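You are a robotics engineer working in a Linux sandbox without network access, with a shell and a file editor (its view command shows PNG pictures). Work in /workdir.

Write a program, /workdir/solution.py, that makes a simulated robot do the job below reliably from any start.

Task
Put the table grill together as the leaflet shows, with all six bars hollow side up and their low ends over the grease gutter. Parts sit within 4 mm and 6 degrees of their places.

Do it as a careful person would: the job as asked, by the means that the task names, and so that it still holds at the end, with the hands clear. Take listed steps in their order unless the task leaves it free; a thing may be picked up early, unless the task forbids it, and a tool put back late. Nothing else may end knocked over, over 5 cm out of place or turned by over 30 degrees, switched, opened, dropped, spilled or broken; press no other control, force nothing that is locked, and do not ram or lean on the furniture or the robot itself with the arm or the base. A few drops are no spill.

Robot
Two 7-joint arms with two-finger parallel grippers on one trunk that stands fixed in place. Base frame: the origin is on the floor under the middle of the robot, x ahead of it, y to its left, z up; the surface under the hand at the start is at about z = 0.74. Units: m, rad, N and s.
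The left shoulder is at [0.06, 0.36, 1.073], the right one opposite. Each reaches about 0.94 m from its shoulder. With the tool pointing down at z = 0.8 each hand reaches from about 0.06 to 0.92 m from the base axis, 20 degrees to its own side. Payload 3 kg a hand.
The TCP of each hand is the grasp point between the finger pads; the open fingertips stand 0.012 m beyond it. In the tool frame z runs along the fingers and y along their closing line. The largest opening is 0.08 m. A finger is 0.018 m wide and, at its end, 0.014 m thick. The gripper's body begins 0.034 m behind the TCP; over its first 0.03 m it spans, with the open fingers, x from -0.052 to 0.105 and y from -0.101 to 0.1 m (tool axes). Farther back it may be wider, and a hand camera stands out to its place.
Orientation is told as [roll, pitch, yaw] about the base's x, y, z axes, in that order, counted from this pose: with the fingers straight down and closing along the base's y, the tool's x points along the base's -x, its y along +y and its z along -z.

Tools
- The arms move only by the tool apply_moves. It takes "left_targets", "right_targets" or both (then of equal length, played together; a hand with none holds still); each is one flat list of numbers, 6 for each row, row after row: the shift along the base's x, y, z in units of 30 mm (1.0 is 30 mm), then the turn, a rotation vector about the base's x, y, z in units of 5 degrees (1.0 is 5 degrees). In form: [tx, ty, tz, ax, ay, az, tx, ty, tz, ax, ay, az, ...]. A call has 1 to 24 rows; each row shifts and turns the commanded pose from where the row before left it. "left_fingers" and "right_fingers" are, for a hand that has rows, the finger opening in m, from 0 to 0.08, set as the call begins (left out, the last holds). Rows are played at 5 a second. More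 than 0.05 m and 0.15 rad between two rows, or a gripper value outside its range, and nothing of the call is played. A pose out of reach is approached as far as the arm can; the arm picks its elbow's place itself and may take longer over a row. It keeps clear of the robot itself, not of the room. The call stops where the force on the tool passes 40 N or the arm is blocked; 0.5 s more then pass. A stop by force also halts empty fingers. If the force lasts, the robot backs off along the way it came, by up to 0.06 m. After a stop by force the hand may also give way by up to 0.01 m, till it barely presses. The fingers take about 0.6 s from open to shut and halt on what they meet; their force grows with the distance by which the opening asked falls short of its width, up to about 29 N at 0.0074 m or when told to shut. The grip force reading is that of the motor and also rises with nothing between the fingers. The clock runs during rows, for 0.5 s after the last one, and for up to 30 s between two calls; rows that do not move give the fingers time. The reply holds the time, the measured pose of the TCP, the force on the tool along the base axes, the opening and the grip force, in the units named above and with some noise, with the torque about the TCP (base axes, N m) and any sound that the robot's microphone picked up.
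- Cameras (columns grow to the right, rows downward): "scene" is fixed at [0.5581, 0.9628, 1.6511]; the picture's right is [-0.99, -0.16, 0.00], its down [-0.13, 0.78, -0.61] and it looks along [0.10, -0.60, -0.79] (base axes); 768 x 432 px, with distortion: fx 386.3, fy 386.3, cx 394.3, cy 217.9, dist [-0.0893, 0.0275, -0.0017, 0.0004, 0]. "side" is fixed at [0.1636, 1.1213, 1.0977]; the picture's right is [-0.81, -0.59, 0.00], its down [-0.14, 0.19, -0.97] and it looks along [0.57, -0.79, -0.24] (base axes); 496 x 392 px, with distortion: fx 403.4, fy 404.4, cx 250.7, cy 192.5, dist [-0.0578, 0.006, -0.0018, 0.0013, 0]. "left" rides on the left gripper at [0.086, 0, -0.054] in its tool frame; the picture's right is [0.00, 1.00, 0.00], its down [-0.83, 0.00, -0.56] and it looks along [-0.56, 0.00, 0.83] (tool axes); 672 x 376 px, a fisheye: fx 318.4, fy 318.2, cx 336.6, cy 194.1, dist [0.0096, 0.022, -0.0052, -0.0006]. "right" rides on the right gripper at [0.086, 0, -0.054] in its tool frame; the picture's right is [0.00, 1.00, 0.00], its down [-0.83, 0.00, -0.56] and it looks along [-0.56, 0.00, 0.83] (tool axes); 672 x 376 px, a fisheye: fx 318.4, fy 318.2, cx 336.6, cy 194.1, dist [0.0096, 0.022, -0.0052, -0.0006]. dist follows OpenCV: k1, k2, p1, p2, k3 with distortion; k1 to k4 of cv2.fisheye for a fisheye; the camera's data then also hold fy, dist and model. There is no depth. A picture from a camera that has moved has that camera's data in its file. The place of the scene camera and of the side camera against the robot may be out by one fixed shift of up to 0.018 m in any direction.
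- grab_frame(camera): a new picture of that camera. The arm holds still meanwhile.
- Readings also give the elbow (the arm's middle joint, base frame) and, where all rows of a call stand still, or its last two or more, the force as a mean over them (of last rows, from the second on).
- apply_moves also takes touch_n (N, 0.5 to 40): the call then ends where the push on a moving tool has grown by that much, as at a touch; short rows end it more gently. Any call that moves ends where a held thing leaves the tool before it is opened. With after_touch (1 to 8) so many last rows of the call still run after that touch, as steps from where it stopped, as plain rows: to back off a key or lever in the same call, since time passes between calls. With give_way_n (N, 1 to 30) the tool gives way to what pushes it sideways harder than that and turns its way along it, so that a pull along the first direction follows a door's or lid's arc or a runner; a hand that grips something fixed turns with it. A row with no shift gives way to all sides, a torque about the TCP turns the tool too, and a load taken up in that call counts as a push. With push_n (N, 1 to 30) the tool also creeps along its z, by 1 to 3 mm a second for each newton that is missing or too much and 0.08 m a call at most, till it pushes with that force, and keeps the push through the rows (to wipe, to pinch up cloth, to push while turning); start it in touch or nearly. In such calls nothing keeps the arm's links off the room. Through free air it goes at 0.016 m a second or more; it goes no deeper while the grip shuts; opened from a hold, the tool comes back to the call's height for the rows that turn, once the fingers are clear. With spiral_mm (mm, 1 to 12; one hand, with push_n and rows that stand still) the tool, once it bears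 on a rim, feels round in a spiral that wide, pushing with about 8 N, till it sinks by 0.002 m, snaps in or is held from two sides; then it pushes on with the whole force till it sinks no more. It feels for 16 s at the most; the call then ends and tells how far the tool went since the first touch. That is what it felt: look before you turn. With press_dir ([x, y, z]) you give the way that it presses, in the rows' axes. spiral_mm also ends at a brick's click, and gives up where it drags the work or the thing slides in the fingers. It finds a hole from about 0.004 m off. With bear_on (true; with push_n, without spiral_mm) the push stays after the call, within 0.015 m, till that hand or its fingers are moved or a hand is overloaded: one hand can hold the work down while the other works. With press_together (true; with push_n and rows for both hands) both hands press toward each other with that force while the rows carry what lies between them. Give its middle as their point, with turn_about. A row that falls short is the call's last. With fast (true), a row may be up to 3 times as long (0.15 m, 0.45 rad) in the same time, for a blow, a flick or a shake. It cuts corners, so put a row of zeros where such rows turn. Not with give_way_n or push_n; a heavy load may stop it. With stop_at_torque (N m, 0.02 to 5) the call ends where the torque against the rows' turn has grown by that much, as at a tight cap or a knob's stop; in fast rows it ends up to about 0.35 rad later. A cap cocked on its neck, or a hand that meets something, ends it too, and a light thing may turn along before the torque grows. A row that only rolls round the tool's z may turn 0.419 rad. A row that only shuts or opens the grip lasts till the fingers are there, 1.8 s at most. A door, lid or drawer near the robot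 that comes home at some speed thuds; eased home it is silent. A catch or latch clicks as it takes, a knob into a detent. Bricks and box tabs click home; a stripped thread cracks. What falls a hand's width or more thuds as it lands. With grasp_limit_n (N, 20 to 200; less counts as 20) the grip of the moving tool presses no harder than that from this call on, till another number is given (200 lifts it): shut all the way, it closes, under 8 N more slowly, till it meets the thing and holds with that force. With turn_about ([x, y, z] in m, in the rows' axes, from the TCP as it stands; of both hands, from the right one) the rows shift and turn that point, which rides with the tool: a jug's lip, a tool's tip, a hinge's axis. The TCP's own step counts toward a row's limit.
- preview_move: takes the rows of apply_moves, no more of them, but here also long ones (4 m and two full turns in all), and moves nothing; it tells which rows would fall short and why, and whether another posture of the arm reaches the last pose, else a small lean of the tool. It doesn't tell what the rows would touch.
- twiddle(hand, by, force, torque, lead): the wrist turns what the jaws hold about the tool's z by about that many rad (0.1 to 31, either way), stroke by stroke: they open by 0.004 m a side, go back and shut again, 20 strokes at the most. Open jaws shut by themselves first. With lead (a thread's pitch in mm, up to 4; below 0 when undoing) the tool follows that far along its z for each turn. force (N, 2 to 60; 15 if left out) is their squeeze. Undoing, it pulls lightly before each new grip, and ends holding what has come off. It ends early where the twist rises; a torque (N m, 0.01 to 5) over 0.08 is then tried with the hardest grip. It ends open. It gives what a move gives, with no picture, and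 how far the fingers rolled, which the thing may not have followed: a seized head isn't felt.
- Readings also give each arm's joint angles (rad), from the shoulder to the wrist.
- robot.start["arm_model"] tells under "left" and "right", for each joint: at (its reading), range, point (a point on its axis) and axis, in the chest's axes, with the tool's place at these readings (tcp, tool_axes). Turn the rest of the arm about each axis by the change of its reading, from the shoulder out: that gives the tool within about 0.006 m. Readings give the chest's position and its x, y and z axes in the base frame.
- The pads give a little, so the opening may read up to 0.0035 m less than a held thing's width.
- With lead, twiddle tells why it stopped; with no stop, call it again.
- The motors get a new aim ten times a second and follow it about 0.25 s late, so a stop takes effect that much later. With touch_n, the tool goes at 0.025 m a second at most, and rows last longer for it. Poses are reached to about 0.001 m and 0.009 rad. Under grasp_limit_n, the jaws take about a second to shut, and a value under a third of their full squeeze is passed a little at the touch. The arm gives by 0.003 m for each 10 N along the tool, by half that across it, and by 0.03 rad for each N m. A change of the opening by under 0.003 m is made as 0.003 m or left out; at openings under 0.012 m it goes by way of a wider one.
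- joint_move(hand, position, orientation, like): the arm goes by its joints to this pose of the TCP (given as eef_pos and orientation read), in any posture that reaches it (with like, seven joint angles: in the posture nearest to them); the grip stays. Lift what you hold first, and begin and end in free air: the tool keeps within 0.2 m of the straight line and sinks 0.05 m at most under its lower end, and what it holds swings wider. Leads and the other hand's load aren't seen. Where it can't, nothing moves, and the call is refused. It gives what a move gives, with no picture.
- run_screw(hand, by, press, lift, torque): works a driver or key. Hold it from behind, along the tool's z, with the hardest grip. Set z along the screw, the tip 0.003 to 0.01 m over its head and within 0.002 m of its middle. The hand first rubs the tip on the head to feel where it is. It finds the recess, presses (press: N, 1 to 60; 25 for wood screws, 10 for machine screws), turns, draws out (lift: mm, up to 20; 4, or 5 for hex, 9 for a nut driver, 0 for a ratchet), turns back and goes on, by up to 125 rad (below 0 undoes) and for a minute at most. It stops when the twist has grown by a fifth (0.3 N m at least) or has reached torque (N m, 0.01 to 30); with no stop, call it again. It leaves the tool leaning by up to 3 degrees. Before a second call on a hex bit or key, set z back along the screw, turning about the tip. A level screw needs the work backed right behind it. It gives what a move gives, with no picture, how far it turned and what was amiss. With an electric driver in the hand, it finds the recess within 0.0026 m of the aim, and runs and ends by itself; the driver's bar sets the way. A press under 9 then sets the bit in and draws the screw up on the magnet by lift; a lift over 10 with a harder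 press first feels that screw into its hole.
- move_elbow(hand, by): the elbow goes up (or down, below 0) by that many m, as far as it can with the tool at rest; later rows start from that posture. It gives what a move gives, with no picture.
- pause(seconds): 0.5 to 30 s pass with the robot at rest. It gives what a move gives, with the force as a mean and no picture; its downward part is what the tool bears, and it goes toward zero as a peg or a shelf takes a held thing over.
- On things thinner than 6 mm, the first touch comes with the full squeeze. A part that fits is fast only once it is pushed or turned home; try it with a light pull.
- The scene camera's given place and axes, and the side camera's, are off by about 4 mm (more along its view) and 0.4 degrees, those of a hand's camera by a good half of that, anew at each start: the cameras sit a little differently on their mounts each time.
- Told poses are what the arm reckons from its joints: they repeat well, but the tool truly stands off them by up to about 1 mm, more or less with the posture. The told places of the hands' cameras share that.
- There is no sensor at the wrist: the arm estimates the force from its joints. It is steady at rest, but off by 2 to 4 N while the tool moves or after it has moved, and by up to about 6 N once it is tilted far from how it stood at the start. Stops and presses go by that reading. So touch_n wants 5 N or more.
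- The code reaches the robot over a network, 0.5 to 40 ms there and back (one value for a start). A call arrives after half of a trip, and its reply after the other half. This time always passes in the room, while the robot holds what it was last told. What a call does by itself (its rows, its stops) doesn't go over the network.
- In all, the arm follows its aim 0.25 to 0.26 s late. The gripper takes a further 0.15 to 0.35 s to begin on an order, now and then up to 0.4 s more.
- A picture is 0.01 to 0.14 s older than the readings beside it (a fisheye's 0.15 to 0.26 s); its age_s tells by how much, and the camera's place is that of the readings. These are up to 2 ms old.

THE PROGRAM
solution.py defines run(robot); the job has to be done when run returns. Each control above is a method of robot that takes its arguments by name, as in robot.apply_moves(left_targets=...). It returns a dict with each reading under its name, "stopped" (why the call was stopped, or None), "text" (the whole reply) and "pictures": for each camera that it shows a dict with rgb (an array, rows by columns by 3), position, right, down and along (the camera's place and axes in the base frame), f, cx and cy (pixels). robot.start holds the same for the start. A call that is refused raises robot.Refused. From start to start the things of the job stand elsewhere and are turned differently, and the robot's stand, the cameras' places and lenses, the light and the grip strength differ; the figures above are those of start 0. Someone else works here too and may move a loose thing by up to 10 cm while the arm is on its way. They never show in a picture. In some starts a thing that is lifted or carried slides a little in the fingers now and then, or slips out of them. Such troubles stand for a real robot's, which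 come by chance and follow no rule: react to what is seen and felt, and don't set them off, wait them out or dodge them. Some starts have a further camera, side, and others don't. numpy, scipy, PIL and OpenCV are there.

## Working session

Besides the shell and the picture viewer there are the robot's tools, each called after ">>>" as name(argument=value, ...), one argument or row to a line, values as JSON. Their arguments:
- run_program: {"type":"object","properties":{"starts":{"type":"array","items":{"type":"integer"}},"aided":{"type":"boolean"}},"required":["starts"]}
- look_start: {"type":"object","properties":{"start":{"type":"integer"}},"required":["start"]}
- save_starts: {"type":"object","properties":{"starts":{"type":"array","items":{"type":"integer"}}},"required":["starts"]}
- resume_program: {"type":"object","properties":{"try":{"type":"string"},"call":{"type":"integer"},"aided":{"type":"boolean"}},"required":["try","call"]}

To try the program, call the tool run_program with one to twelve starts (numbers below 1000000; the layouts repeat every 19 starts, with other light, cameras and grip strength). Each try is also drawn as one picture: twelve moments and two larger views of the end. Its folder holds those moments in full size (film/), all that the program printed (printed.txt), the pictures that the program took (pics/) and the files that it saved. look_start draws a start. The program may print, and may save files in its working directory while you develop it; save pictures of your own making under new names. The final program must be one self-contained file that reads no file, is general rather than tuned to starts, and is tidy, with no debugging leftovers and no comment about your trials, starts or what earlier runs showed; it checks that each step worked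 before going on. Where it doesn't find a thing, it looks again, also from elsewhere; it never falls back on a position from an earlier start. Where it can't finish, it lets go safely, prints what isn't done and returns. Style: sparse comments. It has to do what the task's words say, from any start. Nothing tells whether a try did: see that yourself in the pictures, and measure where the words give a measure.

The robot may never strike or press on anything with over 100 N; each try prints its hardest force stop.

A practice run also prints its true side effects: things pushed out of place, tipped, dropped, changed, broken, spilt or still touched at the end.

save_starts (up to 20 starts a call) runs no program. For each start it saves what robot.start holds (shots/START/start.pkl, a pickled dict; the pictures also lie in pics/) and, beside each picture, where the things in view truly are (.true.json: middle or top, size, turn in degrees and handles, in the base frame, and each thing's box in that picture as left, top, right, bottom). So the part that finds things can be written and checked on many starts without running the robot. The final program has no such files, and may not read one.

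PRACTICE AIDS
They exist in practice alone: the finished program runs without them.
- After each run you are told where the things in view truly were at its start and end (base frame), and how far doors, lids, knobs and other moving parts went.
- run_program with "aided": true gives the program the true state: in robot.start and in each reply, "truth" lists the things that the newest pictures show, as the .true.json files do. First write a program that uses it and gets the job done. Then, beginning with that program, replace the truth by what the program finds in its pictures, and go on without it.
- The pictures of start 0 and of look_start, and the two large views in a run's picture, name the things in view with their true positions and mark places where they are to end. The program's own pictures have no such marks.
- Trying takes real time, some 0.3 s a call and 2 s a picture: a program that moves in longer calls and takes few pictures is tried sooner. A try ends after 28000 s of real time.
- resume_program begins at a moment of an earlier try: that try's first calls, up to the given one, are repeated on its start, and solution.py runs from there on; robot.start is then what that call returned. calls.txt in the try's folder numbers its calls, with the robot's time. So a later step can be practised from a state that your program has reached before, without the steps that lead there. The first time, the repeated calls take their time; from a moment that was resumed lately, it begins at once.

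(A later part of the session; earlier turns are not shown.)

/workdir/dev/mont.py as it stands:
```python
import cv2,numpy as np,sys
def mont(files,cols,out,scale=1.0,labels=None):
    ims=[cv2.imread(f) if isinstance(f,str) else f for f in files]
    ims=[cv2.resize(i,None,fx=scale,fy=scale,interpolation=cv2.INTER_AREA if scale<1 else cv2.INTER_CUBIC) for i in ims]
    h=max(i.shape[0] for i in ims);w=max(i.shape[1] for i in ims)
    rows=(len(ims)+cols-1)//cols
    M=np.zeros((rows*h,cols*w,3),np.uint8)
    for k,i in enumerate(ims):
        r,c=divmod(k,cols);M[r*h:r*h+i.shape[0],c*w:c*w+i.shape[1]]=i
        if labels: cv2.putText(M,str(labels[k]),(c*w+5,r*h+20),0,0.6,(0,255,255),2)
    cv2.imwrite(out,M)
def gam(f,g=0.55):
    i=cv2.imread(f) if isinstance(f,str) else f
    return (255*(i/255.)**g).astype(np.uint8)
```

```bash
cd /workdir && cat src/i_job.py
```

```text
class Job(Lookout):
    PATIENCE = 15
    DRAGS = 7
    MEETING = shift(0.68, 0, TABLE_Z + 0.26)

    def __init__(self, robot):
        super().__init__(robot)
        self.robot = robot
        self.arranged, self.drags, self.done = False, 0, False
        self.origin = self.goal = self.grip = None

    def grasp(self, arm, part, grip, tool, kind=None):
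        kind = kind or part.kind
        if arm.feel_to(tool):
            arm.fingers(0.0)
            if abs(arm.opening - kind.width) < 1.5 * MM:
                return
            arm.fingers(kind.gap)
        part.failed_grips.append((arm, grip))
        raise Trouble(f"the fingers did not get hold of the {part.name}")

    def pick(self, arm, part, grip, goal):
        kind, base = part.kind, part.carrier or part
        self.use(arm)
        hover = shift(z=kind.top - carry(grip, [0, 0, 0.012])[2] + 0.014)
        views = [arm.overlook(part.pose[:3, 3], part.pose @ grip, kind.gap)]
        self.locate(base, views)
        arm.travel(hover @ part.pose @ grip)
        views.append(arm.look())
        self.locate(base, views)
        if base is not part and not self.measure(part, views, spread(2, 0.7, 1, 1, 0.3, 0.3)):
            part.lost = True
            raise Trouble(f"the {part.name} is no longer where it was")
        arm.slide(shift(z=-5 * MM) @ hover @ part.pose @ grip)
        self.grasp(arm, part, grip, part.pose @ grip)
        out = Planner(self.scene, self.arms).way_out(part) @ arm.aim
        self.origin, self.goal, self.grip = Berth(part.seat, part.carrier), goal, grip
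        part.carrier, part.seat = arm, inv(grip)
        arm.follow([shift(z=3 * MM) @ arm.aim, shift(z=3 * MM) @ out, shift(z=0.04) @ out], 0.005)

    def clearance(self, part, pose):
        """How far over a pose the held part must be let go, for the hand to stay off the other things."""
        around = self.scene.relief([thing for thing in self.scene.things if thing is not part])
        overlap = around.overlap(pose @ inv(part.seat), part.kind.hand)
        return np.clip(overlap + 2 * MM, 0.3 * MM, part.kind.drop + 2 * MM)

    def place(self, arm, part, berth):
        def tool(height):
            return shift(z=height) @ berth.pose @ inv(part.seat)

        def look():
            views.append(self.look_holding(arm, part))
            if berth.carrier:
                self.locate(berth.carrier, views)
            elif len(views) == 1:
                self.watch(views[0])

        views, hover = [], part.kind.hover
        high = max(arm.CLEAR_Z + 0.02 - tool(0)[2, 3], hover + 0.02)
        arm.travel(tool(high))
        look()
        arm.slide(tool(high - 0.01))
        for offset in (0, 0, 1, -1, 0):
            if not arm.feel_to(tool(hover)):
                raise Trouble(f"the {part.name} met something")
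            look()
            aside = shift(y=offset * MM)
            height = self.clearance(part, berth.pose)
            arm.slide(tool(hover - 5 * MM) @ aside)
            arm.feel_to(tool(height) @ aside)
            look()
            if close(shift(z=-height) @ part.pose, berth.pose, 3, 3):
                self.let_go(arm, part, berth)
                return
            arm.slide(shift(z=hover - height) @ arm.aim, step=0.005)
        part.askew = True
        raise Trouble(f"the {part.name} did not go home")

    def let_go(self, arm, part, berth):
        arm.fingers(part.kind.gap)
        part.seat, part.carrier, part.place = berth.seat, berth.carrier, berth.place
        arm.slide(shift(z=0.03) @ arm.aim, step=0.005)

    def put_back(self, part):
        """Lowers a part to where it came from, which also levels it in the fingers."""
        arm, tool = part.carrier, self.origin.pose @ self.grip
        arm.travel(shift(z=0.02) @ arm.aim)
        arm.travel(shift(z=0.16) @ tool)
        arm.feel_to(tool)
        self.let_go(arm, part, self.origin)
        part.lost, part.askew = True, False

    def hand_over(self, rail, taker, grip, pose):
        """Holds a fallen rail at a pose in the air, where the other hand takes it by its faces."""
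        giver, leaver = rail.carrier, taker
        giver.travel(pose @ inv(rail.seat))
        taker.travel(rail.pose @ grip @ shift(z=-0.08), 0.026)
        self.check_hold(giver, rail)
        try:
            self.grasp(taker, rail, grip, rail.pose @ grip, RAIL_KIND)
            giver.fingers(giver.opening + 0.02)
            rail.carrier, rail.seat, leaver = taker, inv(grip), giver
        finally:
            leaver.slide(leaver.aim @ shift(z=-0.08))

    def turn_up(self, rail):
        """Gets a fallen rail upright: the other hand takes it by its foot, then gives it back by its notched edge."""
        giver, scene = rail.carrier, self.scene
        taker, = (arm for arm in self.arms if arm is not giver)
        free_end = -np.sign(inv(rail.seat)[0, 3])
        if giver.opening > FLAT_KIND.width / 2:
            pose = self.MEETING @ HALF_TURNS[int(giver.side < 0)] @ turn(x=-45 * DEG)
            grips = LYING @ shift(0.036 * free_end, 0, 0.01) @ HALF_TURNS
            self.hand_over(rail, taker, min(grips, key=lambda grip: taker.heading(pose @ grip)[1]), pose)
        else:
            grip, goal = Planner(scene, self.arms).rail_grip(taker)
            half = HALF_TURNS[int(grip[0, 3] * free_end < 0)]
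            self.hand_over(rail, taker, LYING @ half @ grip, self.MEETING @ HALF_TURNS[int(taker.side < 0)])
            rail.become(RAIL_KIND)
            rail.seat, self.grip, self.goal = inv(grip), grip, goal
            self.origin = Berth(facing(scene.stands[1].pose @ RAIL_SEATS[0], rail.pose))

    def deliver(self, part):
        arm, scene = part.carrier, self.scene
        self.check_hold(arm, part)
        self.use(arm)
        if part.flat:
            return self.turn_up(part)
        berth = Planner(scene, self.arms).destination(arm, part, self.goal)
        if berth is None:
            part.failed_grips.append((arm, self.grip))
            return self.put_back(part)
        self.place(arm, part, berth)
        if part.place is not None:
            self.inspect(arm, [part] + [other for other in scene.riders(scene.brazier)
                                        if other is not part and other.kind is part.kind and other.place is not None])

    def adjust(self, tray):
        """Takes a placed tray by its rim again and shifts it by what it is off."""
        brazier, kind = self.scene.brazier, tray.kind
        seat = facing(kind.places[tray.place], tray.seat)
        arm, grip, start = Planner(self.scene, self.arms).regrip(tray, brazier.pose @ seat)
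        start = inv(brazier.pose) @ start
        self.use(arm)
        views = [arm.overlook(brazier.pose[:3, 3] + 0.06 * UP, brazier.pose @ start, kind.gap)]
        self.locate(brazier, views)
        arm.travel(shift(z=0.03) @ brazier.pose @ start)
        self.locate(brazier, views + [arm.look()])
        arm.slide(shift(z=0.02) @ brazier.pose @ start)
        self.grasp(arm, tray, grip, brazier.pose @ start)
        goal = brazier.pose @ seat @ grip
        arm.follow([shift(z=2 * MM) @ arm.aim, shift(z=2 * MM) @ goal, goal], 0.002)
        self.let_go(arm, tray, Berth(seat, brazier, tray.place))
        self.inspect(arm, [tray])

    def nudge(self, part):
        """Slides a bar along its notches by the friction of the fingertips on its edges."""
        brazier = self.scene.brazier
        arm, touch = Planner(self.scene, self.arms).touch(part)
        self.use(arm)
        arm.travel(shift(z=0.02) @ part.pose @ touch, 0.012)
        self.locate(brazier, [arm.look()])
        arm.slide(shift(z=0.008) @ part.pose @ touch)
        arm.slide(shift(z=TABLE_Z - brazier.pose[2, 3] - 3 * MM) @ part.pose @ touch, step=0.002)
        way = (inv(part.seat) @ part.kind.places[part.place])[0, 3]
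        arm.slide(shift(*part.pose[:3, 0] * (way + np.sign(way) * 1.5 * MM)) @ arm.aim, step=0.002)
        arm.slide(shift(z=0.02) @ arm.aim, step=0.005)
        part.seat = part.seat @ shift(way)
        self.inspect(arm, [part])

    def drag(self, arm, grip, hooks, goal):
        """Slides the brazier by fingers hooked behind its wall, or by a pinch that takes some weight off its feet.
        With parts in it, it has to go slowly, or it shakes them out of place."""
        brazier, load = self.scene.brazier, self.scene.uppermost()
        opening = DIP_OPENING if hooks else PINCH_OPENING
        self.use(arm)
        views = [arm.overlook(carry(brazier.pose, [0, 0, 0.06]), brazier.pose @ grip, opening, 0.3)]
        self.watch(views[0])
        arm.travel(shift(z=0.035) @ brazier.pose @ grip)
        self.locate(brazier, views + [arm.look()])
        if not arm.feel_to(brazier.pose @ grip):
            raise Trouble("the fingers did not get round the brazier's wall")
        arm.fingers(opening if hooks else 0.0)
        if hooks or 2 * MM < arm.opening < 8 * MM:
            self.drags += 1
            end, eased = shift(*(goal - brazier.pose)[:2, 3]) @ arm.aim, shift(z=0 if hooks else 4 * MM)
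            arm.follow([eased @ arm.aim, eased @ end, end], 0.001 if load else 0.008)
            brazier.put(shift(*(arm.pose - brazier.pose @ grip)[:2, 3]) @ brazier.pose)
        arm.fingers(opening)
        arm.slide(shift(z=0.03) @ arm.aim, step=0.005)
        self.locate(brazier, [arm.overlook(carry(brazier.pose, [0, 0, 0.06]), arm.pose)])
        if load:
            self.inspect(arm, load)

    def draw_out(self, part, arm, dip, way):
        """Pulls a part within reach with the fingertips, which press on a fallen rail or dip into a tray.
        In the gutter they bear on both rims, which keeps it from tipping."""
        self.use(arm)
        views = [arm.overlook(part.pose[:3, 3], part.pose @ dip, PRESS_OPENING if part.flat else DIP_OPENING)]
        self.watch(views[0])
        arm.travel(shift(z=0.028) @ part.settled @ dip)
        self.locate(part, views + [arm.look()])
        self.drags += 1
        part.lost = True
        if part.flat:
            arm.feel_to(shift(z=-6 * MM) @ part.settled @ dip)
            arm.slide(shift(z=-2.5 * MM) @ arm.aim)
        if part.flat or arm.feel_to(part.settled @ dip, 4 * MM):
            arm.slide(way @ arm.aim, step=0.004)
            part.put(way @ part.pose)
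        arm.slide(shift(z=0.03) @ arm.aim, step=0.005)

    def arrange(self):
        """Takes one step towards a layout in which the arms reach every part and place. Tells whether there was one."""
        planner = Planner(self.scene, self.arms)
        stations = planner.stations()
        for part in planner.stranded(stations[0][1]):
            pull = self.drags < self.DRAGS and (planner.slide_out if part.flat else planner.draw_out)(part)
            if pull:
                self.draw_out(part, *pull)
                return True
        for _, goal, clear in stations:
            aside = clear and planner.set_aside(goal)
            if aside:
                arm, grip, spot = aside
                self.pick(arm, planner.gutter, grip, Berth(spot))
                return True
            if not clear and goal is self.scene.brazier.pose:
                break
            if not clear and self.drags < self.DRAGS:
                self.drag(*planner.drag(goal)[1:], goal)
                return True
        return False

    def advance(self):
        move = self.arranged and Planner(self.scene, self.arms).next_step()
        if move:
            self.pick(*move)
        elif self.arrange():
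            self.arranged = False
        elif self.arranged:
            raise Stuck(f"no arm can take a {self.scene.next_kind().name} to its place")
        else:
            self.arranged = True

    def step(self):
        scene = self.scene
        lost = [thing for thing in scene.things if thing.lost]
        held, astray = scene.held(), scene.astray()
        if self.overview is None:
            self.survey()
        elif lost:
            self.arranged = False
            self.find(lost[0])
        elif held:
            self.deliver(held[0])
        elif astray:
            astray[0].corrections += 1
            (self.nudge if astray[0].kind is BAR_KIND else self.adjust)(astray[0])
        elif not scene.todo():
            arm = min(self.arms, key=lambda arm: np.linalg.norm((arm.pose - scene.brazier.pose)[:3, 3]))
            self.use(arm)
            self.inspect(arm, [part for part in scene.parts if part.kind in (GUTTER_KIND, BAR_KIND)])
            self.done = not scene.todo() and not scene.astray()
        else:
            self.advance()

    def work(self):
        troubles = 0
        for _ in range(120):
            try:
                self.step()
            except Trouble as trouble:
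                print(f"Trying again: {trouble}.")
                troubles += 1
            if self.done:
                return
            if troubles > self.PATIENCE:
                break
        raise Stuck("too many steps went wrong")

    def finish(self):
        """Sets down what is still held and takes the hands away."""
        for _ in range(3):
            with contextlib.suppress(Trouble, self.robot.Refused):
                for part in self.scene.held():
                    self.check_hold(part.carrier, part)
                    self.put_back(part)
                return self.use(None)


def run(robot):
    job = Job(robot)
    try:
        job.work()
    except (Stuck, robot.Refused) as reason:
        print(f"Stopping: {reason}.")
    job.finish()
    left = [part.name for part in job.scene.parts if not part.sits(4, 6)]
    if left:
        print("Not in place:", ", ".join(f"{left.count(name)} x {name}" for name in dict.fromkeys(left)))
    else:
        print("The grill is put together.")
```

```bash
cd /workdir && python3 - <<'P'
import sys; sys.path.insert(0,'dev')
from mont import *
d='runs/080_start389/pics/'
n=['099_left','103_left','106_left','109_left','117_left','120_left','138_left','141_left','146_left','148_left','151_left','179_left']
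mont([gam(d+k+'.png',0.75) for k in n],3,'dev/m1.png',0.9,n)
n=['181_left','190_left','192_left','195_left','197_left','199_left','201_left','210_left','212_left']
mont([gam(d+k+'.png',0.75) for k in n],3,'dev/m2.png',0.9,n)
P
```

```text
(no output)
```

View /workdir/dev/m1.png

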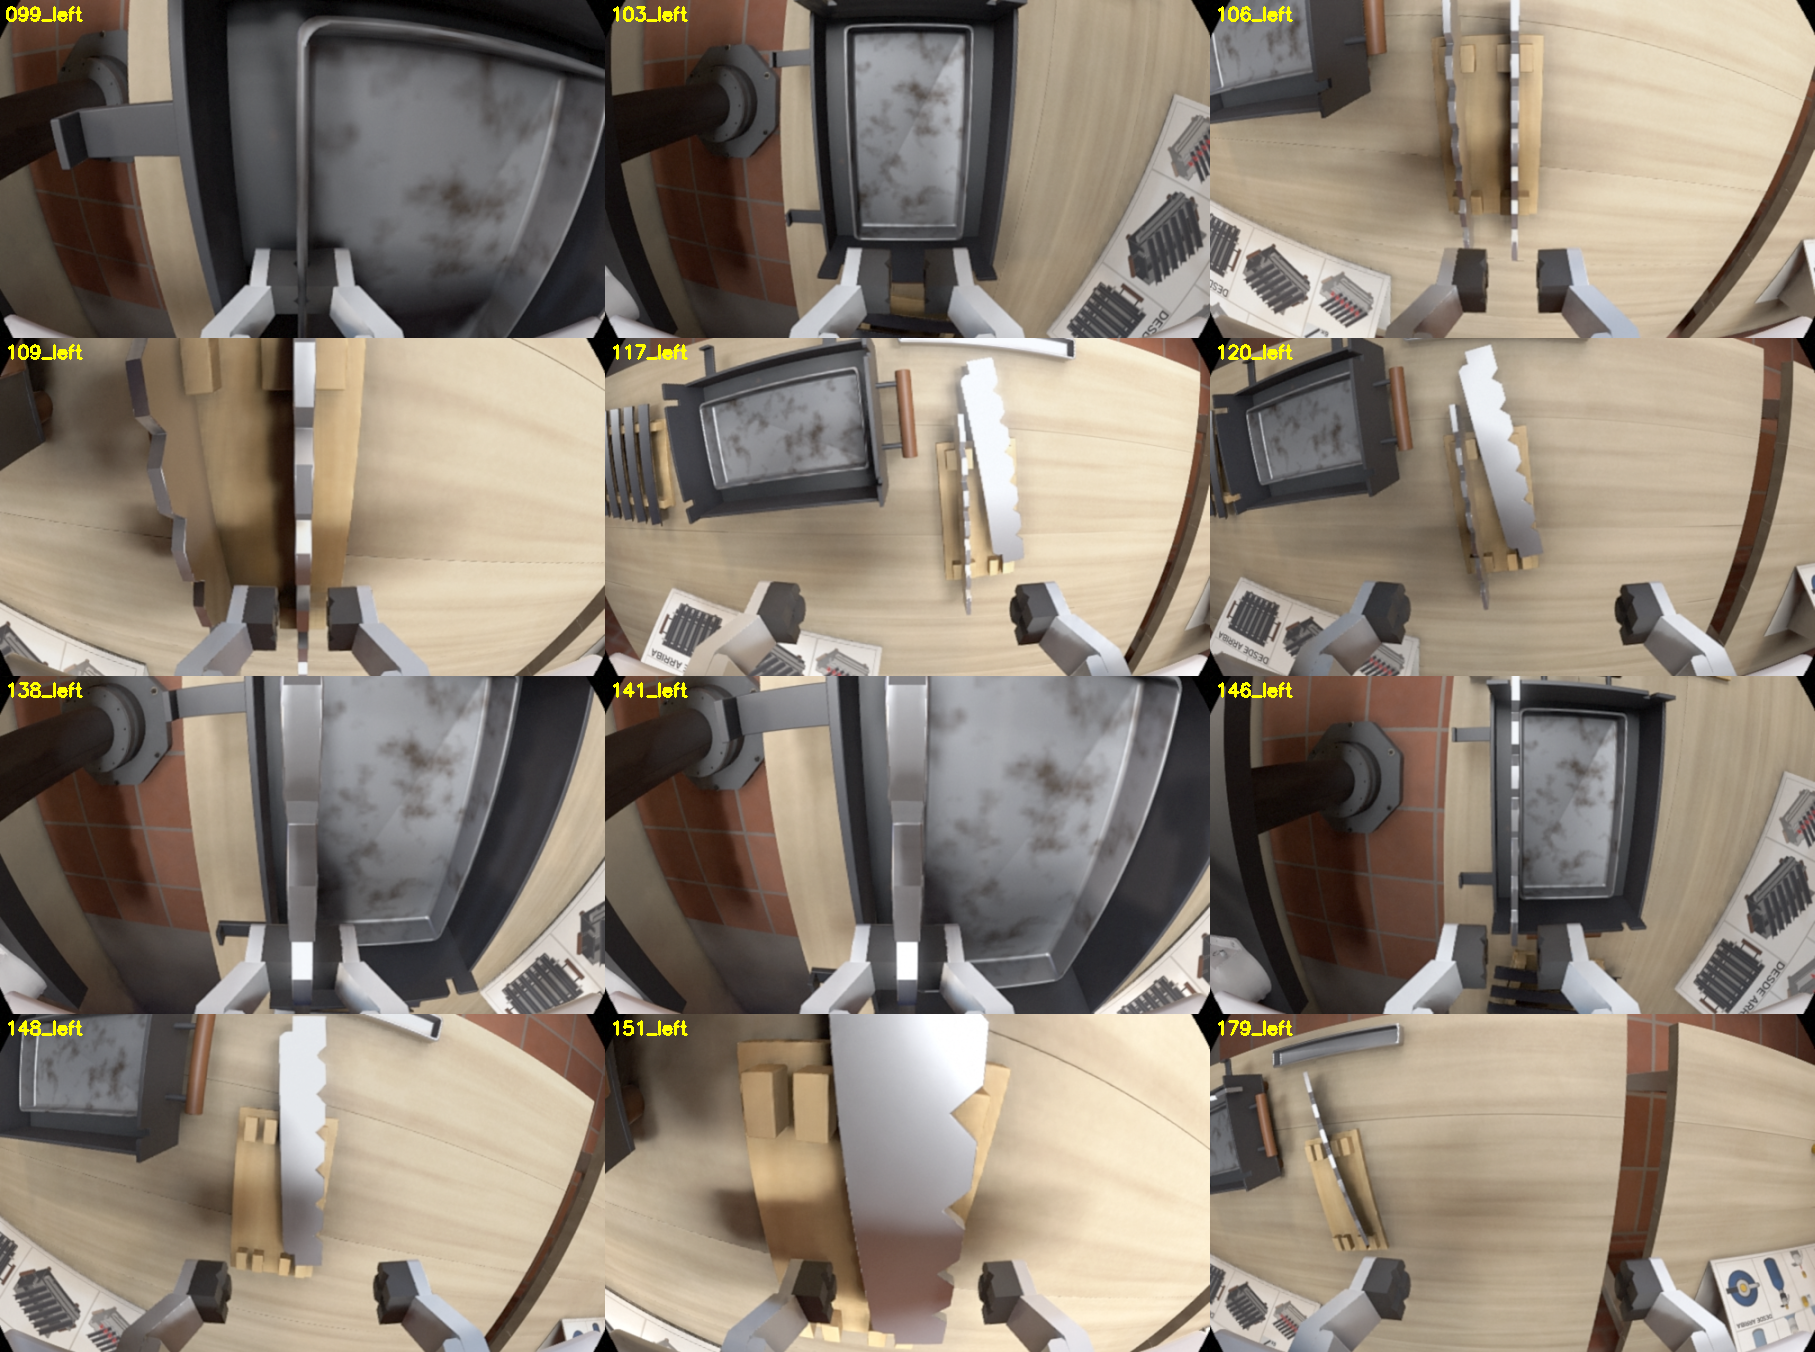

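View /workdir/dev/m2.png

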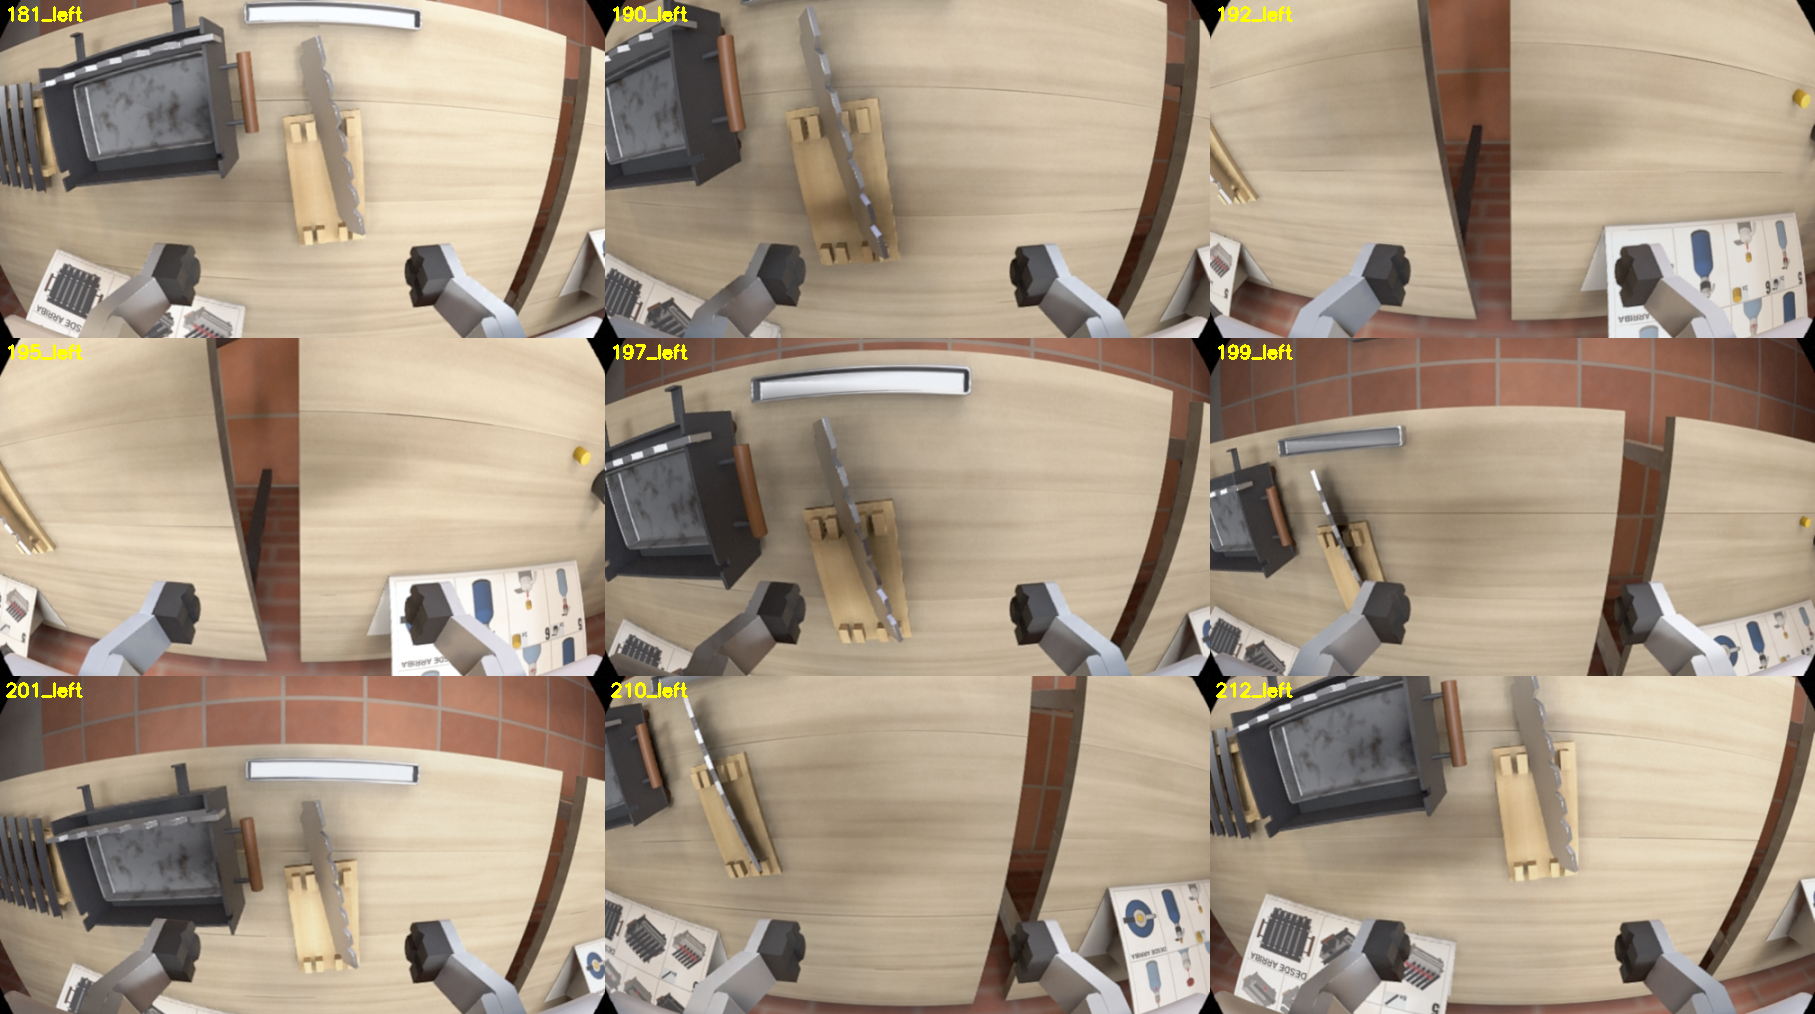

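```bash
cd /workdir && cat src/a_base.py src/c_parts.py src/f_scene.py
```

```text
import contextlib
import functools
import itertools

import cv2
import numpy as np
from scipy.ndimage import gaussian_filter1d, grey_dilation
from scipy.optimize import linear_sum_assignment
from scipy.spatial.transform import Rotation

MM = 0.001
DEG = np.pi / 180
TABLE_Z = 0.74
UP = np.array([0.0, 0.0, 1.0])
DOWNWARD = np.diag([-1.0, 1.0, -1.0, 1.0])


def shift(x=0.0, y=0.0, z=0.0):
    T = np.eye(4)
    T[:3, 3] = x, y, z
    return T


def turn(x=0.0, y=0.0, z=0.0):
    T = np.eye(4)
    T[:3, :3] = Rotation.from_rotvec([x, y, z]).as_matrix()
    return T


def from_vector(v):
    return shift(*v[:3]) @ turn(*v[3:])


def to_vector(T):
    return np.r_[T[:3, 3], Rotation.from_matrix(T[:3, :3]).as_rotvec()]


def inv(T):
    return np.linalg.inv(T)


def carry(T, points):
    if T.ndim > 2:
        return points @ T[..., :3, :3].swapaxes(-1, -2) + T[..., None, :3, 3]
    return np.asarray(points) @ T[:3, :3].T + T[:3, 3]


def wrap(angle):
    return (angle + np.pi) % (2 * np.pi) - np.pi


def unit(v):
    return v / np.maximum(np.linalg.norm(v, axis=-1, keepdims=True), 1e-12)


def brazier_shape(length=118.0, width=83.0, wall=4.0, foot=21.0, floor=24.0, front=62.0, rear=80.0, top=98.0,
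                  slot_y=60.0, slot=4.0, front_seat=74.0, rear_seat=82.0, hook_x=75.0, hook_w=7.0,
                  hook_z=58.0, hook_y=119.0, lip=67.0):
    """x along the rails, y from the hooks to the rear wall, z up from the table."""
    s = Sketch()
    inner = length - wall
    s.solid((-length, -width, foot), (length, width, floor))
    s.block((-inner, -width, foot), (inner, wall - width, front))
    s.block((-inner, width - wall, foot), (inner, width, rear))
    steps = [(-width, top), (-slot_y - slot, front_seat), (-slot_y + slot, top),
             (slot_y - slot, rear_seat), (slot_y + slot, top), (width, top)]
    spans = [(a, b, z) for (a, z), (b, _) in zip(steps, steps[1:])]
    outline = [(-width, foot), (width, foot)] + [p for a, b, z in spans[::-1] for p in ((b, z), (a, z))]
    s.ring(inner, width - wall, floor, 1, 1)
    for side in (-1, 1):
        lo, hi = sorted((side * inner, side * length))
        s.prism(outline, 0, lo, hi)
        for a, b, z in spans:
            s.solid((lo, a, foot), (hi, b, z))
        x = side * hook_x
        s.block((x - hook_w, 3 - hook_y, hook_z - 4), (x + hook_w, -width, hook_z))
        s.block((x - hook_w, -hook_y, hook_z - 4), (x + hook_w, 3 - hook_y, lip))
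        s.solid((side * 138, -45, 52), (side * 154, 45, 68))
        for y in (-62, 62):
            s.solid((side * 90, y - 8, 0), (side * 106, y + 8, foot))
    return s.shape(dark=True)


def tray_shape(length, width, height, corner, wall=2.2, floor=5.5):
    """The floor is given as high as the rounding at the walls' foot makes it look."""
    s = Sketch()
    s.solid((-length, -width, 0), (length, width, floor))
    for side in (-1, 1):
        s.solid((-length, side * width, 0), (length, side * (width - wall), height))
        s.solid((side * length, -width, 0), (side * (length - wall), width, height))
    s.ring(length, width, 0, -1, -1, 0, corner)
    s.ring(length, width, height, 1, -1, 0, corner)
    s.ring(length - wall, width - wall, height, 1, 1, -1, corner - wall)
    s.ring(length - 4.1, width - 4.1, floor, 1, 1, 1, corner - 4.1)
    return s.shape(1.6)


def rail_shape(length=128.0, half=3.0, top=42.0, depth=9.0, ear=12.0, body=113.0, foot=109.0):
    s = Sketch()
    notches = [p for x in np.arange(90, -91, -36) for p in ((x + depth, top), (x, top - depth), (x - depth, top))]
    end = [(foot, 0), (body, 7), (body, ear), (length, ear), (length, top)]
    s.prism(end + notches + [(-x, z) for x, z in end[::-1]], 1, -half, half)
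    s.solid((-foot, -half, 0), (foot, half, ear))
    s.solid((-length, -half, ear), (length, half, top - depth))
    for x in np.arange(-108, 109, 36):
        s.solid((x - 9, -half, top - depth), (x + 9, half, top))
    return s.shape(3.0)


def bar_shape(length=95.0, edge=12.0, rim=3.3):
    """x along the bar, z up from the keel of the V."""
    s = Sketch()
    section = [(0, 0), (edge, edge), (edge, edge + rim), (0, rim), (-edge, edge + rim), (-edge, edge)]
    s.prism(section, 0, -length, length)
    leg, sheet = edge * 2 ** 0.5, rim / 2 ** 0.5
    s.solid((-length, 0, 0), (length, leg, sheet), turn(x=45 * DEG))
    s.solid((-length, 0, 0), (length, sheet, leg), turn(x=45 * DEG))
    for side in (-1, 1):
        s.solid((-length, side * (edge - 0.3), edge), (length, side * edge, edge + rim))
    return s.shape(2.5, dark=True)


def rail_stand_shape():
    s = Sketch()
    s.block((-95, -50, 0), (95, 50, 10))
    for x, y, side in itertools.product((-75, 75), (-25, 25), (-1, 1)):
        s.block((x - 12, y + side * 3.5, 10), (x + 12, y + side * 15.5, 24))
    return s.shape()


def bar_stand_shape():
    s = Sketch()
    s.solid((-70, -120, 0), (70, 120, 8))
    for x in (-60, 60):
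        s.solid((x - 6, -120, 8), (x + 6, 120, 20))
        for y in range(-120, 121, 40):
            s.solid((x - 6, max(y - 12, -120), 20), (x + 6, min(y + 12, 120), 28))
    return Shape(s.boxes)


def hand_shape(opening):
    s = Sketch()
    gap = opening / 2 / MM
    for side in (-1, 1):
        s.solid((-9, side * gap, -6), (9, side * (gap + 14), 11))
        s.solid((-9, side * (gap + 8), -14), (9, side * (gap + 19), -6))
        s.solid((-10, side * (gap + 12), -24), (10, side * (gap + 24), -14))
        s.solid((-11, side * (gap + 4), -34), (11, side * (gap + 27), -24))
    s.solid((-28, -101, -130), (28, 101, -34))
    return Shape(s.boxes)


def fingertip_edges(opening):
    """Points, directions and the way out of the dark pad, in the tool frame, of the fingertips' edges in view."""
    lines = [((9, 2, 8.85), (9, 7.7, 8.85), (0, 0, 1)), ((9, 9.2, -4.7), (9, 9.2, 7.3), (0, 1, 0)),
             ((9, 14.1, -4.7), (9, 14.1, 7.3), (0, 0, 0)), ((9, 3, -6.2), (9, 7.7, -6.2), (0, 0, 0)),
             ((-8.4, 2, -6.2), (-8.4, 7.2, -6.2), (-1, 0, 0)), ((-6.4, 8.2, -6.2), (7, 8.2, -6.2), (0, 1, 0))]
    one = np.array(lines) * MM
    one[:, :2, 1] += opening / 2
    start, end, outward = np.vstack([one, one * (1, -1, 1)]).swapaxes(0, 1)
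    points = np.linspace(start, end, 8, axis=1).reshape(-1, 3)
    return points, np.repeat(unit(end - start), 8, axis=0), np.repeat(unit(outward), 8, axis=0)


BRAZIER = brazier_shape()
PAN = tray_shape(101.7, 54.7, 26.9, 6.0)
GUTTER = tray_shape(109.7, 13.7, 18.8, 4.1)
RAIL = rail_shape()
LYING = shift(0, -0.021, 0.003) @ turn(x=-90 * DEG)
FLAT_RAIL = joined([(RAIL, LYING)])
BAR = bar_shape()
RAIL_STAND = rail_stand_shape()
BAR_STAND = bar_stand_shape()
RAIL_SEATS = [shift(0, y, 0.010) for y in (-0.025, 0.025)]
BAR_SEATS = [shift(0, y, 0.021) for y in np.linspace(-0.1, 0.1, 6)]

# The places in the brazier's frame, as the leaflet shows them.
PAN_PLACE = shift(0, 0, 0.024)
RAIL_PLACES = [shift(0, 0.060, 0.070), shift(0, -0.060, 0.062)]
GUTTER_PLACE = shift(0, -0.0995, 0.058)
BAR_PLACES = [shift(x, -0.012, 0.0984) @ turn(x=np.arctan2(8, 120)) @ turn(z=90 * DEG)
              for x in np.linspace(-0.09, 0.09, 6)]


def hand_cloud(opening, slim=False):
    """Points on the hand's underside, in the tool frame. Slim fingers stand for ones that go into a narrow gap."""
    def patch(xs, ys, z):
        return [(x, y, z) for x in xs for y in ys]

    gap = opening / 2 / MM
    points = []
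    for z, across in ((12, [7] if slim else [1, 7, 13]), (-12, [12 if slim else 19]), (-22, [18 if slim else 24])):
        points += patch((-8, 0, 8), [side * (gap + y) for y in across for side in (-1, 1)], z)
    points += patch(np.linspace(-24, 24, 7), np.linspace(-100, 100, 27), -34)
    points += patch((-32, 32), np.linspace(-104, 104, 14), -42) + patch((-24, 0, 24), (-106, 106), -44)
    points += patch((-54,), np.linspace(-30, 30, 9), -50)
    points += patch(np.linspace(70, 110, 6), np.linspace(-20, 20, 6), -42)
    return np.array(points) * MM


class Relief:
    """The height of a set of shapes over the ground plane of their frame."""

    CELL = 0.002

    def __init__(self, items, ground=0.0):
        points = np.vstack([carry(pose, shape.cloud) for shape, pose in items])
        self.low = points[:, :2].min(0) - 4 * self.CELL
        cells = np.round((points[:, :2] - self.low) / self.CELL).astype(int)
        heights = np.full(cells.max(0) + 5, ground, np.float32)
        np.maximum.at(heights, tuple(cells.T), points[:, 2])
        self.heights = cv2.dilate(heights, np.ones((3, 3)))

    def depths(self, poses, cloud):
        points, last = carry(poses, cloud), np.array(self.heights.shape) - 1
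        cells = np.clip(((points[..., :2] - self.low) / self.CELL + 0.5).astype(int), 0, last)
        return self.heights[cells[..., 0], cells[..., 1]] - points[..., 2]

    def overlap(self, poses, cloud):
        """How far the cloud would have to rise from each pose to come clear."""
        return self.depths(poses, cloud).max(-1)


TIPS = DOWNWARD @ shift(z=-0.012)


class Kind:
    """A sort of part: the ways to hold it, and its places in the brazier's frame."""

    def __init__(self, name, shape, places, play, walls, lever, tips, gap, width, drop, hover, ends=()):
        self.name, self.shape, self.places, self.play = name, shape, places, play
        self.gap, self.width, self.drop, self.hover = gap * MM, width * MM, drop * MM, hover * MM
        self.hand, self.slim_hand = hand_cloud(self.gap), hand_cloud(self.gap, slim=True)
        half, self.top = shape.points.max(0)[[0, 2]]
        self.rim = box_cloud((shape.points.max(0) + 3 * MM) * (1, 1, 0), 0.006) + self.top * UP
        self.room = box_cloud((shape.points.max(0) + 12 * MM) * (1, 1, 0), 0.012) + 5 * MM * UP
        own = Relief([(shape, np.eye(4))], -1.0)
        options = [(shift(x * MM, 0, tips[0] * MM) @ turn(z=90 * DEG) @ TIPS, 3.0) for x in ends]
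        for x, y, tip, tilt in itertools.product(np.arange(-0.084, 0.085, 0.012), walls, tips, range(-30, 31, 10)):
            grip = shift(x, y * MM, (tip + 0.1 * abs(tilt)) * MM) @ turn(y=tilt * DEG) @ TIPS
            if abs(x) < lever * MM and own.overlap(grip, self.hand[self.hand[:, 2] < -0.03]) < -3 * MM:
                end_unseen, shallow = half + x > 0.078, tip > tips[0]
                options.append((grip, (1.25 * x / lever / MM) ** 2 + (tilt / 25) ** 2 + end_unseen + 2 * shallow))
        self.grips, self.costs = map(np.array, zip(*options))


class FlatKind(Kind):
    """A rail that has fallen over. It is held across its width, at a tooth that leaves room for a second hand."""

    def __init__(self):
        super().__init__("rail", FLAT_RAIL, [], None, (0,), lever=38, tips=[0], gap=54, width=42, drop=0, hover=0)
        at_tooth = np.abs(self.grips[:, 0, 3]) > 0.035
        self.grips, self.costs = self.grips[at_tooth], self.costs[at_tooth]
        self.slim_hand = self.hand - (0, 0, 4 * MM)


PAN_KIND = Kind("coal pan", PAN, [PAN_PLACE], spread(4, 4, 0.3, 0, 0, 2), (-53.5, 53.5),
                lever=62, tips=[13], gap=12, width=2.9, drop=5, hover=50)
RAIL_KIND = Kind("rail", RAIL, RAIL_PLACES, spread(3, 0.7, 0.3, 0.5, 0, 0.3), (0,),
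                 lever=38, tips=[18, 23], gap=18, width=6, drop=2, hover=42)
GUTTER_KIND = Kind("gutter", GUTTER, [GUTTER_PLACE], spread(4, 1.5, 0.3, 0, 0, 0.7), (-12.5, 12.5),
                   lever=86, tips=[7], gap=11, width=2.9, drop=4, hover=25, ends=(-108.5, 108.5))
BAR_KIND = Kind("bar", BAR, BAR_PLACES, spread(4, 0.3, 0.3, 0, 0, 0.1), (0,),
                lever=74, tips=[7.5], gap=27, width=23.5, drop=15, hover=25)
FLAT_KIND = FlatKind()
KINDS = [PAN_KIND, RAIL_KIND, FLAT_KIND, GUTTER_KIND, BAR_KIND]
HALF_TURNS = np.array([np.eye(4), turn(z=np.pi)])


def facing(goal, pose):
    """The goal, turned round if that brings it nearer to the pose. Each part looks the same both ways."""
    return goal @ HALF_TURNS[int(goal[:3, 0] @ pose[:3, 0] < 0)]


def close(pose, goal, mm, degrees):
    miss = to_vector(inv(facing(goal, pose)) @ pose)
    return np.linalg.norm(miss[:3]) < mm * MM and np.linalg.norm(miss[3:]) < degrees * DEG


def on_table(pose):
    return shift(*pose[:2, 3], TABLE_Z) @ turn(z=np.arctan2(pose[1, 0], pose[0, 0]))


def resting(pose):
    """Where a fallen rail ends up when it is slid off what it leans on."""
    return pose if abs(pose[2, 1]) < 0.1 else on_table(pose)


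def either_way(shape, guess, views, doubt, blockers):
    return max((Fit(shape, guess @ half, views, doubt, blockers) for half in HALF_TURNS), key=lambda fit: fit.merit)


def outdone(fit, shape, views, doubt, blockers):
    """Whether a shape fits clearly better further along its length, where its long edges match just as well."""
    rivals = (Fit(shape, fit.pose @ shift(side * far), views, doubt, blockers)
              for far in np.arange(0.014, 0.1, 0.014) for side in (-1, 1))
    return fit.merit < 1.6 and any(rival.merit > fit.merit + 0.15 and rival.count > 0.4 * fit.count
                                   and not close(rival.pose, fit.pose, 6, 180) for rival in rivals)


class Thing:
    """Something that lies on the table, or in its seat on a carrier: a stand, the brazier or a hand."""

    def __init__(self, name, shape, kind=None, seat=None, carrier=None):
        self.name, self.shape, self.kind, self.seat, self.carrier = name, shape, kind, seat, carrier
        self.place, self.lost, self.askew, self.corrections = None, seat is None, False, 0
        self.failed_grips, self.missed_at = [], []

    @property
    def pose(self):
        return self.seat if self.carrier is None else self.carrier.pose @ self.seat

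    @property
    def held(self):
        return isinstance(self.carrier, Arm)

    @property
    def flat(self):
        return self.kind is FLAT_KIND

    @property
    def settled(self):
        """The pose of a loose thing, which stands level on the table unless it has fallen over."""
        return self.pose if self.flat else on_table(self.pose)

    @property
    def doubt(self):
        return spread(4, 4, 8, 8, 2, 1.5) if self.flat else spread(4, 4, 0.7, 0, 0, 1.5)

    def become(self, kind):
        self.kind, self.shape = kind, kind.shape

    def sits(self, mm, degrees):
        return self.place is not None and close(self.seat, self.kind.places[self.place], mm, degrees)

    def put(self, pose, carrier=None):
        self.seat, self.carrier = pose if carrier is None else inv(carrier.pose) @ pose, carrier


class Berth:
    """Where a part is to go: a seat on the table or on a carrier, which may be one of its kind's places."""

    def __init__(self, seat, carrier=None, place=None):
        self.seat, self.carrier, self.place = seat, carrier, place

    pose = Thing.pose


class Scene:
    """What is known of the things on the table."""

    def __init__(self):
        self.front = None
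        self.brazier = Thing("brazier", BRAZIER)
        self.stands = [Thing("bar stand", BAR_STAND), Thing("rail stand", RAIL_STAND)]
        self.parts = [Thing("coal pan", PAN, PAN_KIND)]
        self.parts += [Thing("rail", RAIL, RAIL_KIND, seat, self.stands[1]) for seat in RAIL_SEATS]
        self.parts += [Thing("gutter", GUTTER, GUTTER_KIND)]
        self.parts += [Thing("bar", BAR, BAR_KIND, seat, self.stands[0]) for seat in BAR_SEATS]
        self.things = [self.brazier] + self.stands + self.parts
        self.berths = {kind: [Berth(part.seat, part.carrier) for part in self.todo(kind) if part.carrier]
                       + [Berth(seat, self.brazier, i) for i, seat in enumerate(kind.places)] for kind in KINDS}

    def todo(self, kind=None):
        return [part for part in self.parts if part.place is None and kind in (None, part.kind)]

    def next_kind(self):
        return min((part.kind for part in self.todo()), key=KINDS.index)

    def held(self):
        return [part for part in self.parts if part.held]

    def uppermost(self):
        """The placed parts that can still be got at."""
        placed = [part for part in self.parts if part.place is not None]
        return [part for part in placed if part.kind is placed[-1].kind]

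    def astray(self):
        return [part for part in self.uppermost()
                if part.corrections < 5 and not part.sits(2.0 + 0.4 * part.corrections, 3)]

    def free_places(self, kind):
        return sorted(set(range(len(kind.places))) - {part.place for part in self.parts if part.kind is kind})

    def riders(self, carrier):
        return [part for part in self.parts if part.carrier is carrier and not part.lost]

    def whole(self, thing, without=()):
        """The shape of a thing with what it carries."""
        riders = [(part.shape, part.seat) for part in self.riders(thing) if part not in without]
        return joined([(thing.shape, np.eye(4))] + riders)

    def blockers(self, *seen):
        """Shapes and poses of what is known to stand round the things that are looked at."""
        return [(thing.shape, thing.pose) for thing in self.things if not thing.held
                and not any(other and (other.lost or other in seen) for other in (thing, thing.carrier))]

    def neighbours(self, part):
        return sum(np.linalg.norm((other.pose - part.pose)[:3, 3]) < 0.045 for other in self.parts) - 1

    def loose(self):
        """The things that stay behind when the brazier is moved."""
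        return self.stands + [part for part in self.parts if part.carrier in [None] + self.stands]

    def relief(self, things):
        return Relief([(thing.shape, thing.pose) for thing in things], TABLE_Z)

    def inside_edge(self, points):
        return (points[..., 0] - self.front[0] - self.front[1] * points[..., 1]).min(-1)

    def search(self, thing, plan):
        """Where the pictures seem to show a lost thing, the best guess first."""
        shape, others = self.whole(thing), self.blockers(thing)
        taken = others and Relief(others, TABLE_Z)

        def free(pose):
            points = carry(pose, shape.points)
            inside = self.inside_edge(points[:, None])
            return -0.12 < inside.min() and inside.max() < 0.52 and not (
                taken and np.mean(taken.depths(pose, shape.points) > 0.006) > 0.15)

        if thing.flat:
            poses = plan.candidates(shape, shift(z=TABLE_Z + 0.012), 3, free)
            berths = [Berth(pose @ shift(0.036 * notches)) for pose in poses for notches in range(-2, 3)]
        else:
            berths = [Berth(pose) for pose in plan.candidates(shape, shift(z=TABLE_Z), 10, free)]
        berths += [berth for berth in self.berths.get(thing.kind, [])
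                   if not any(other is thing.shape and close(pose, berth.pose, 15, 180) for other, pose in others)]
        found = []
        for berth in berths:
            points = carry(berth.pose, shape.points[::5])
            shown = {view: view.sees(points, others).mean() for view in plan.views}
            view = max(shown, key=lambda view: shown[view] - np.linalg.norm(view.eye - berth.pose[:3, 3]))
            if shown[view] > max(0.3, 0 if berth.carrier else 0.7 * view.sees(points).mean()):
                fit = either_way(shape, berth.pose, [view], thing.doubt, others)
                found.append((fit.merit, berth if berth.carrier else Berth(fit.pose)))
        return [berth for merit, berth in sorted(found, key=lambda item: -item[0]) if merit > 0.9]
```

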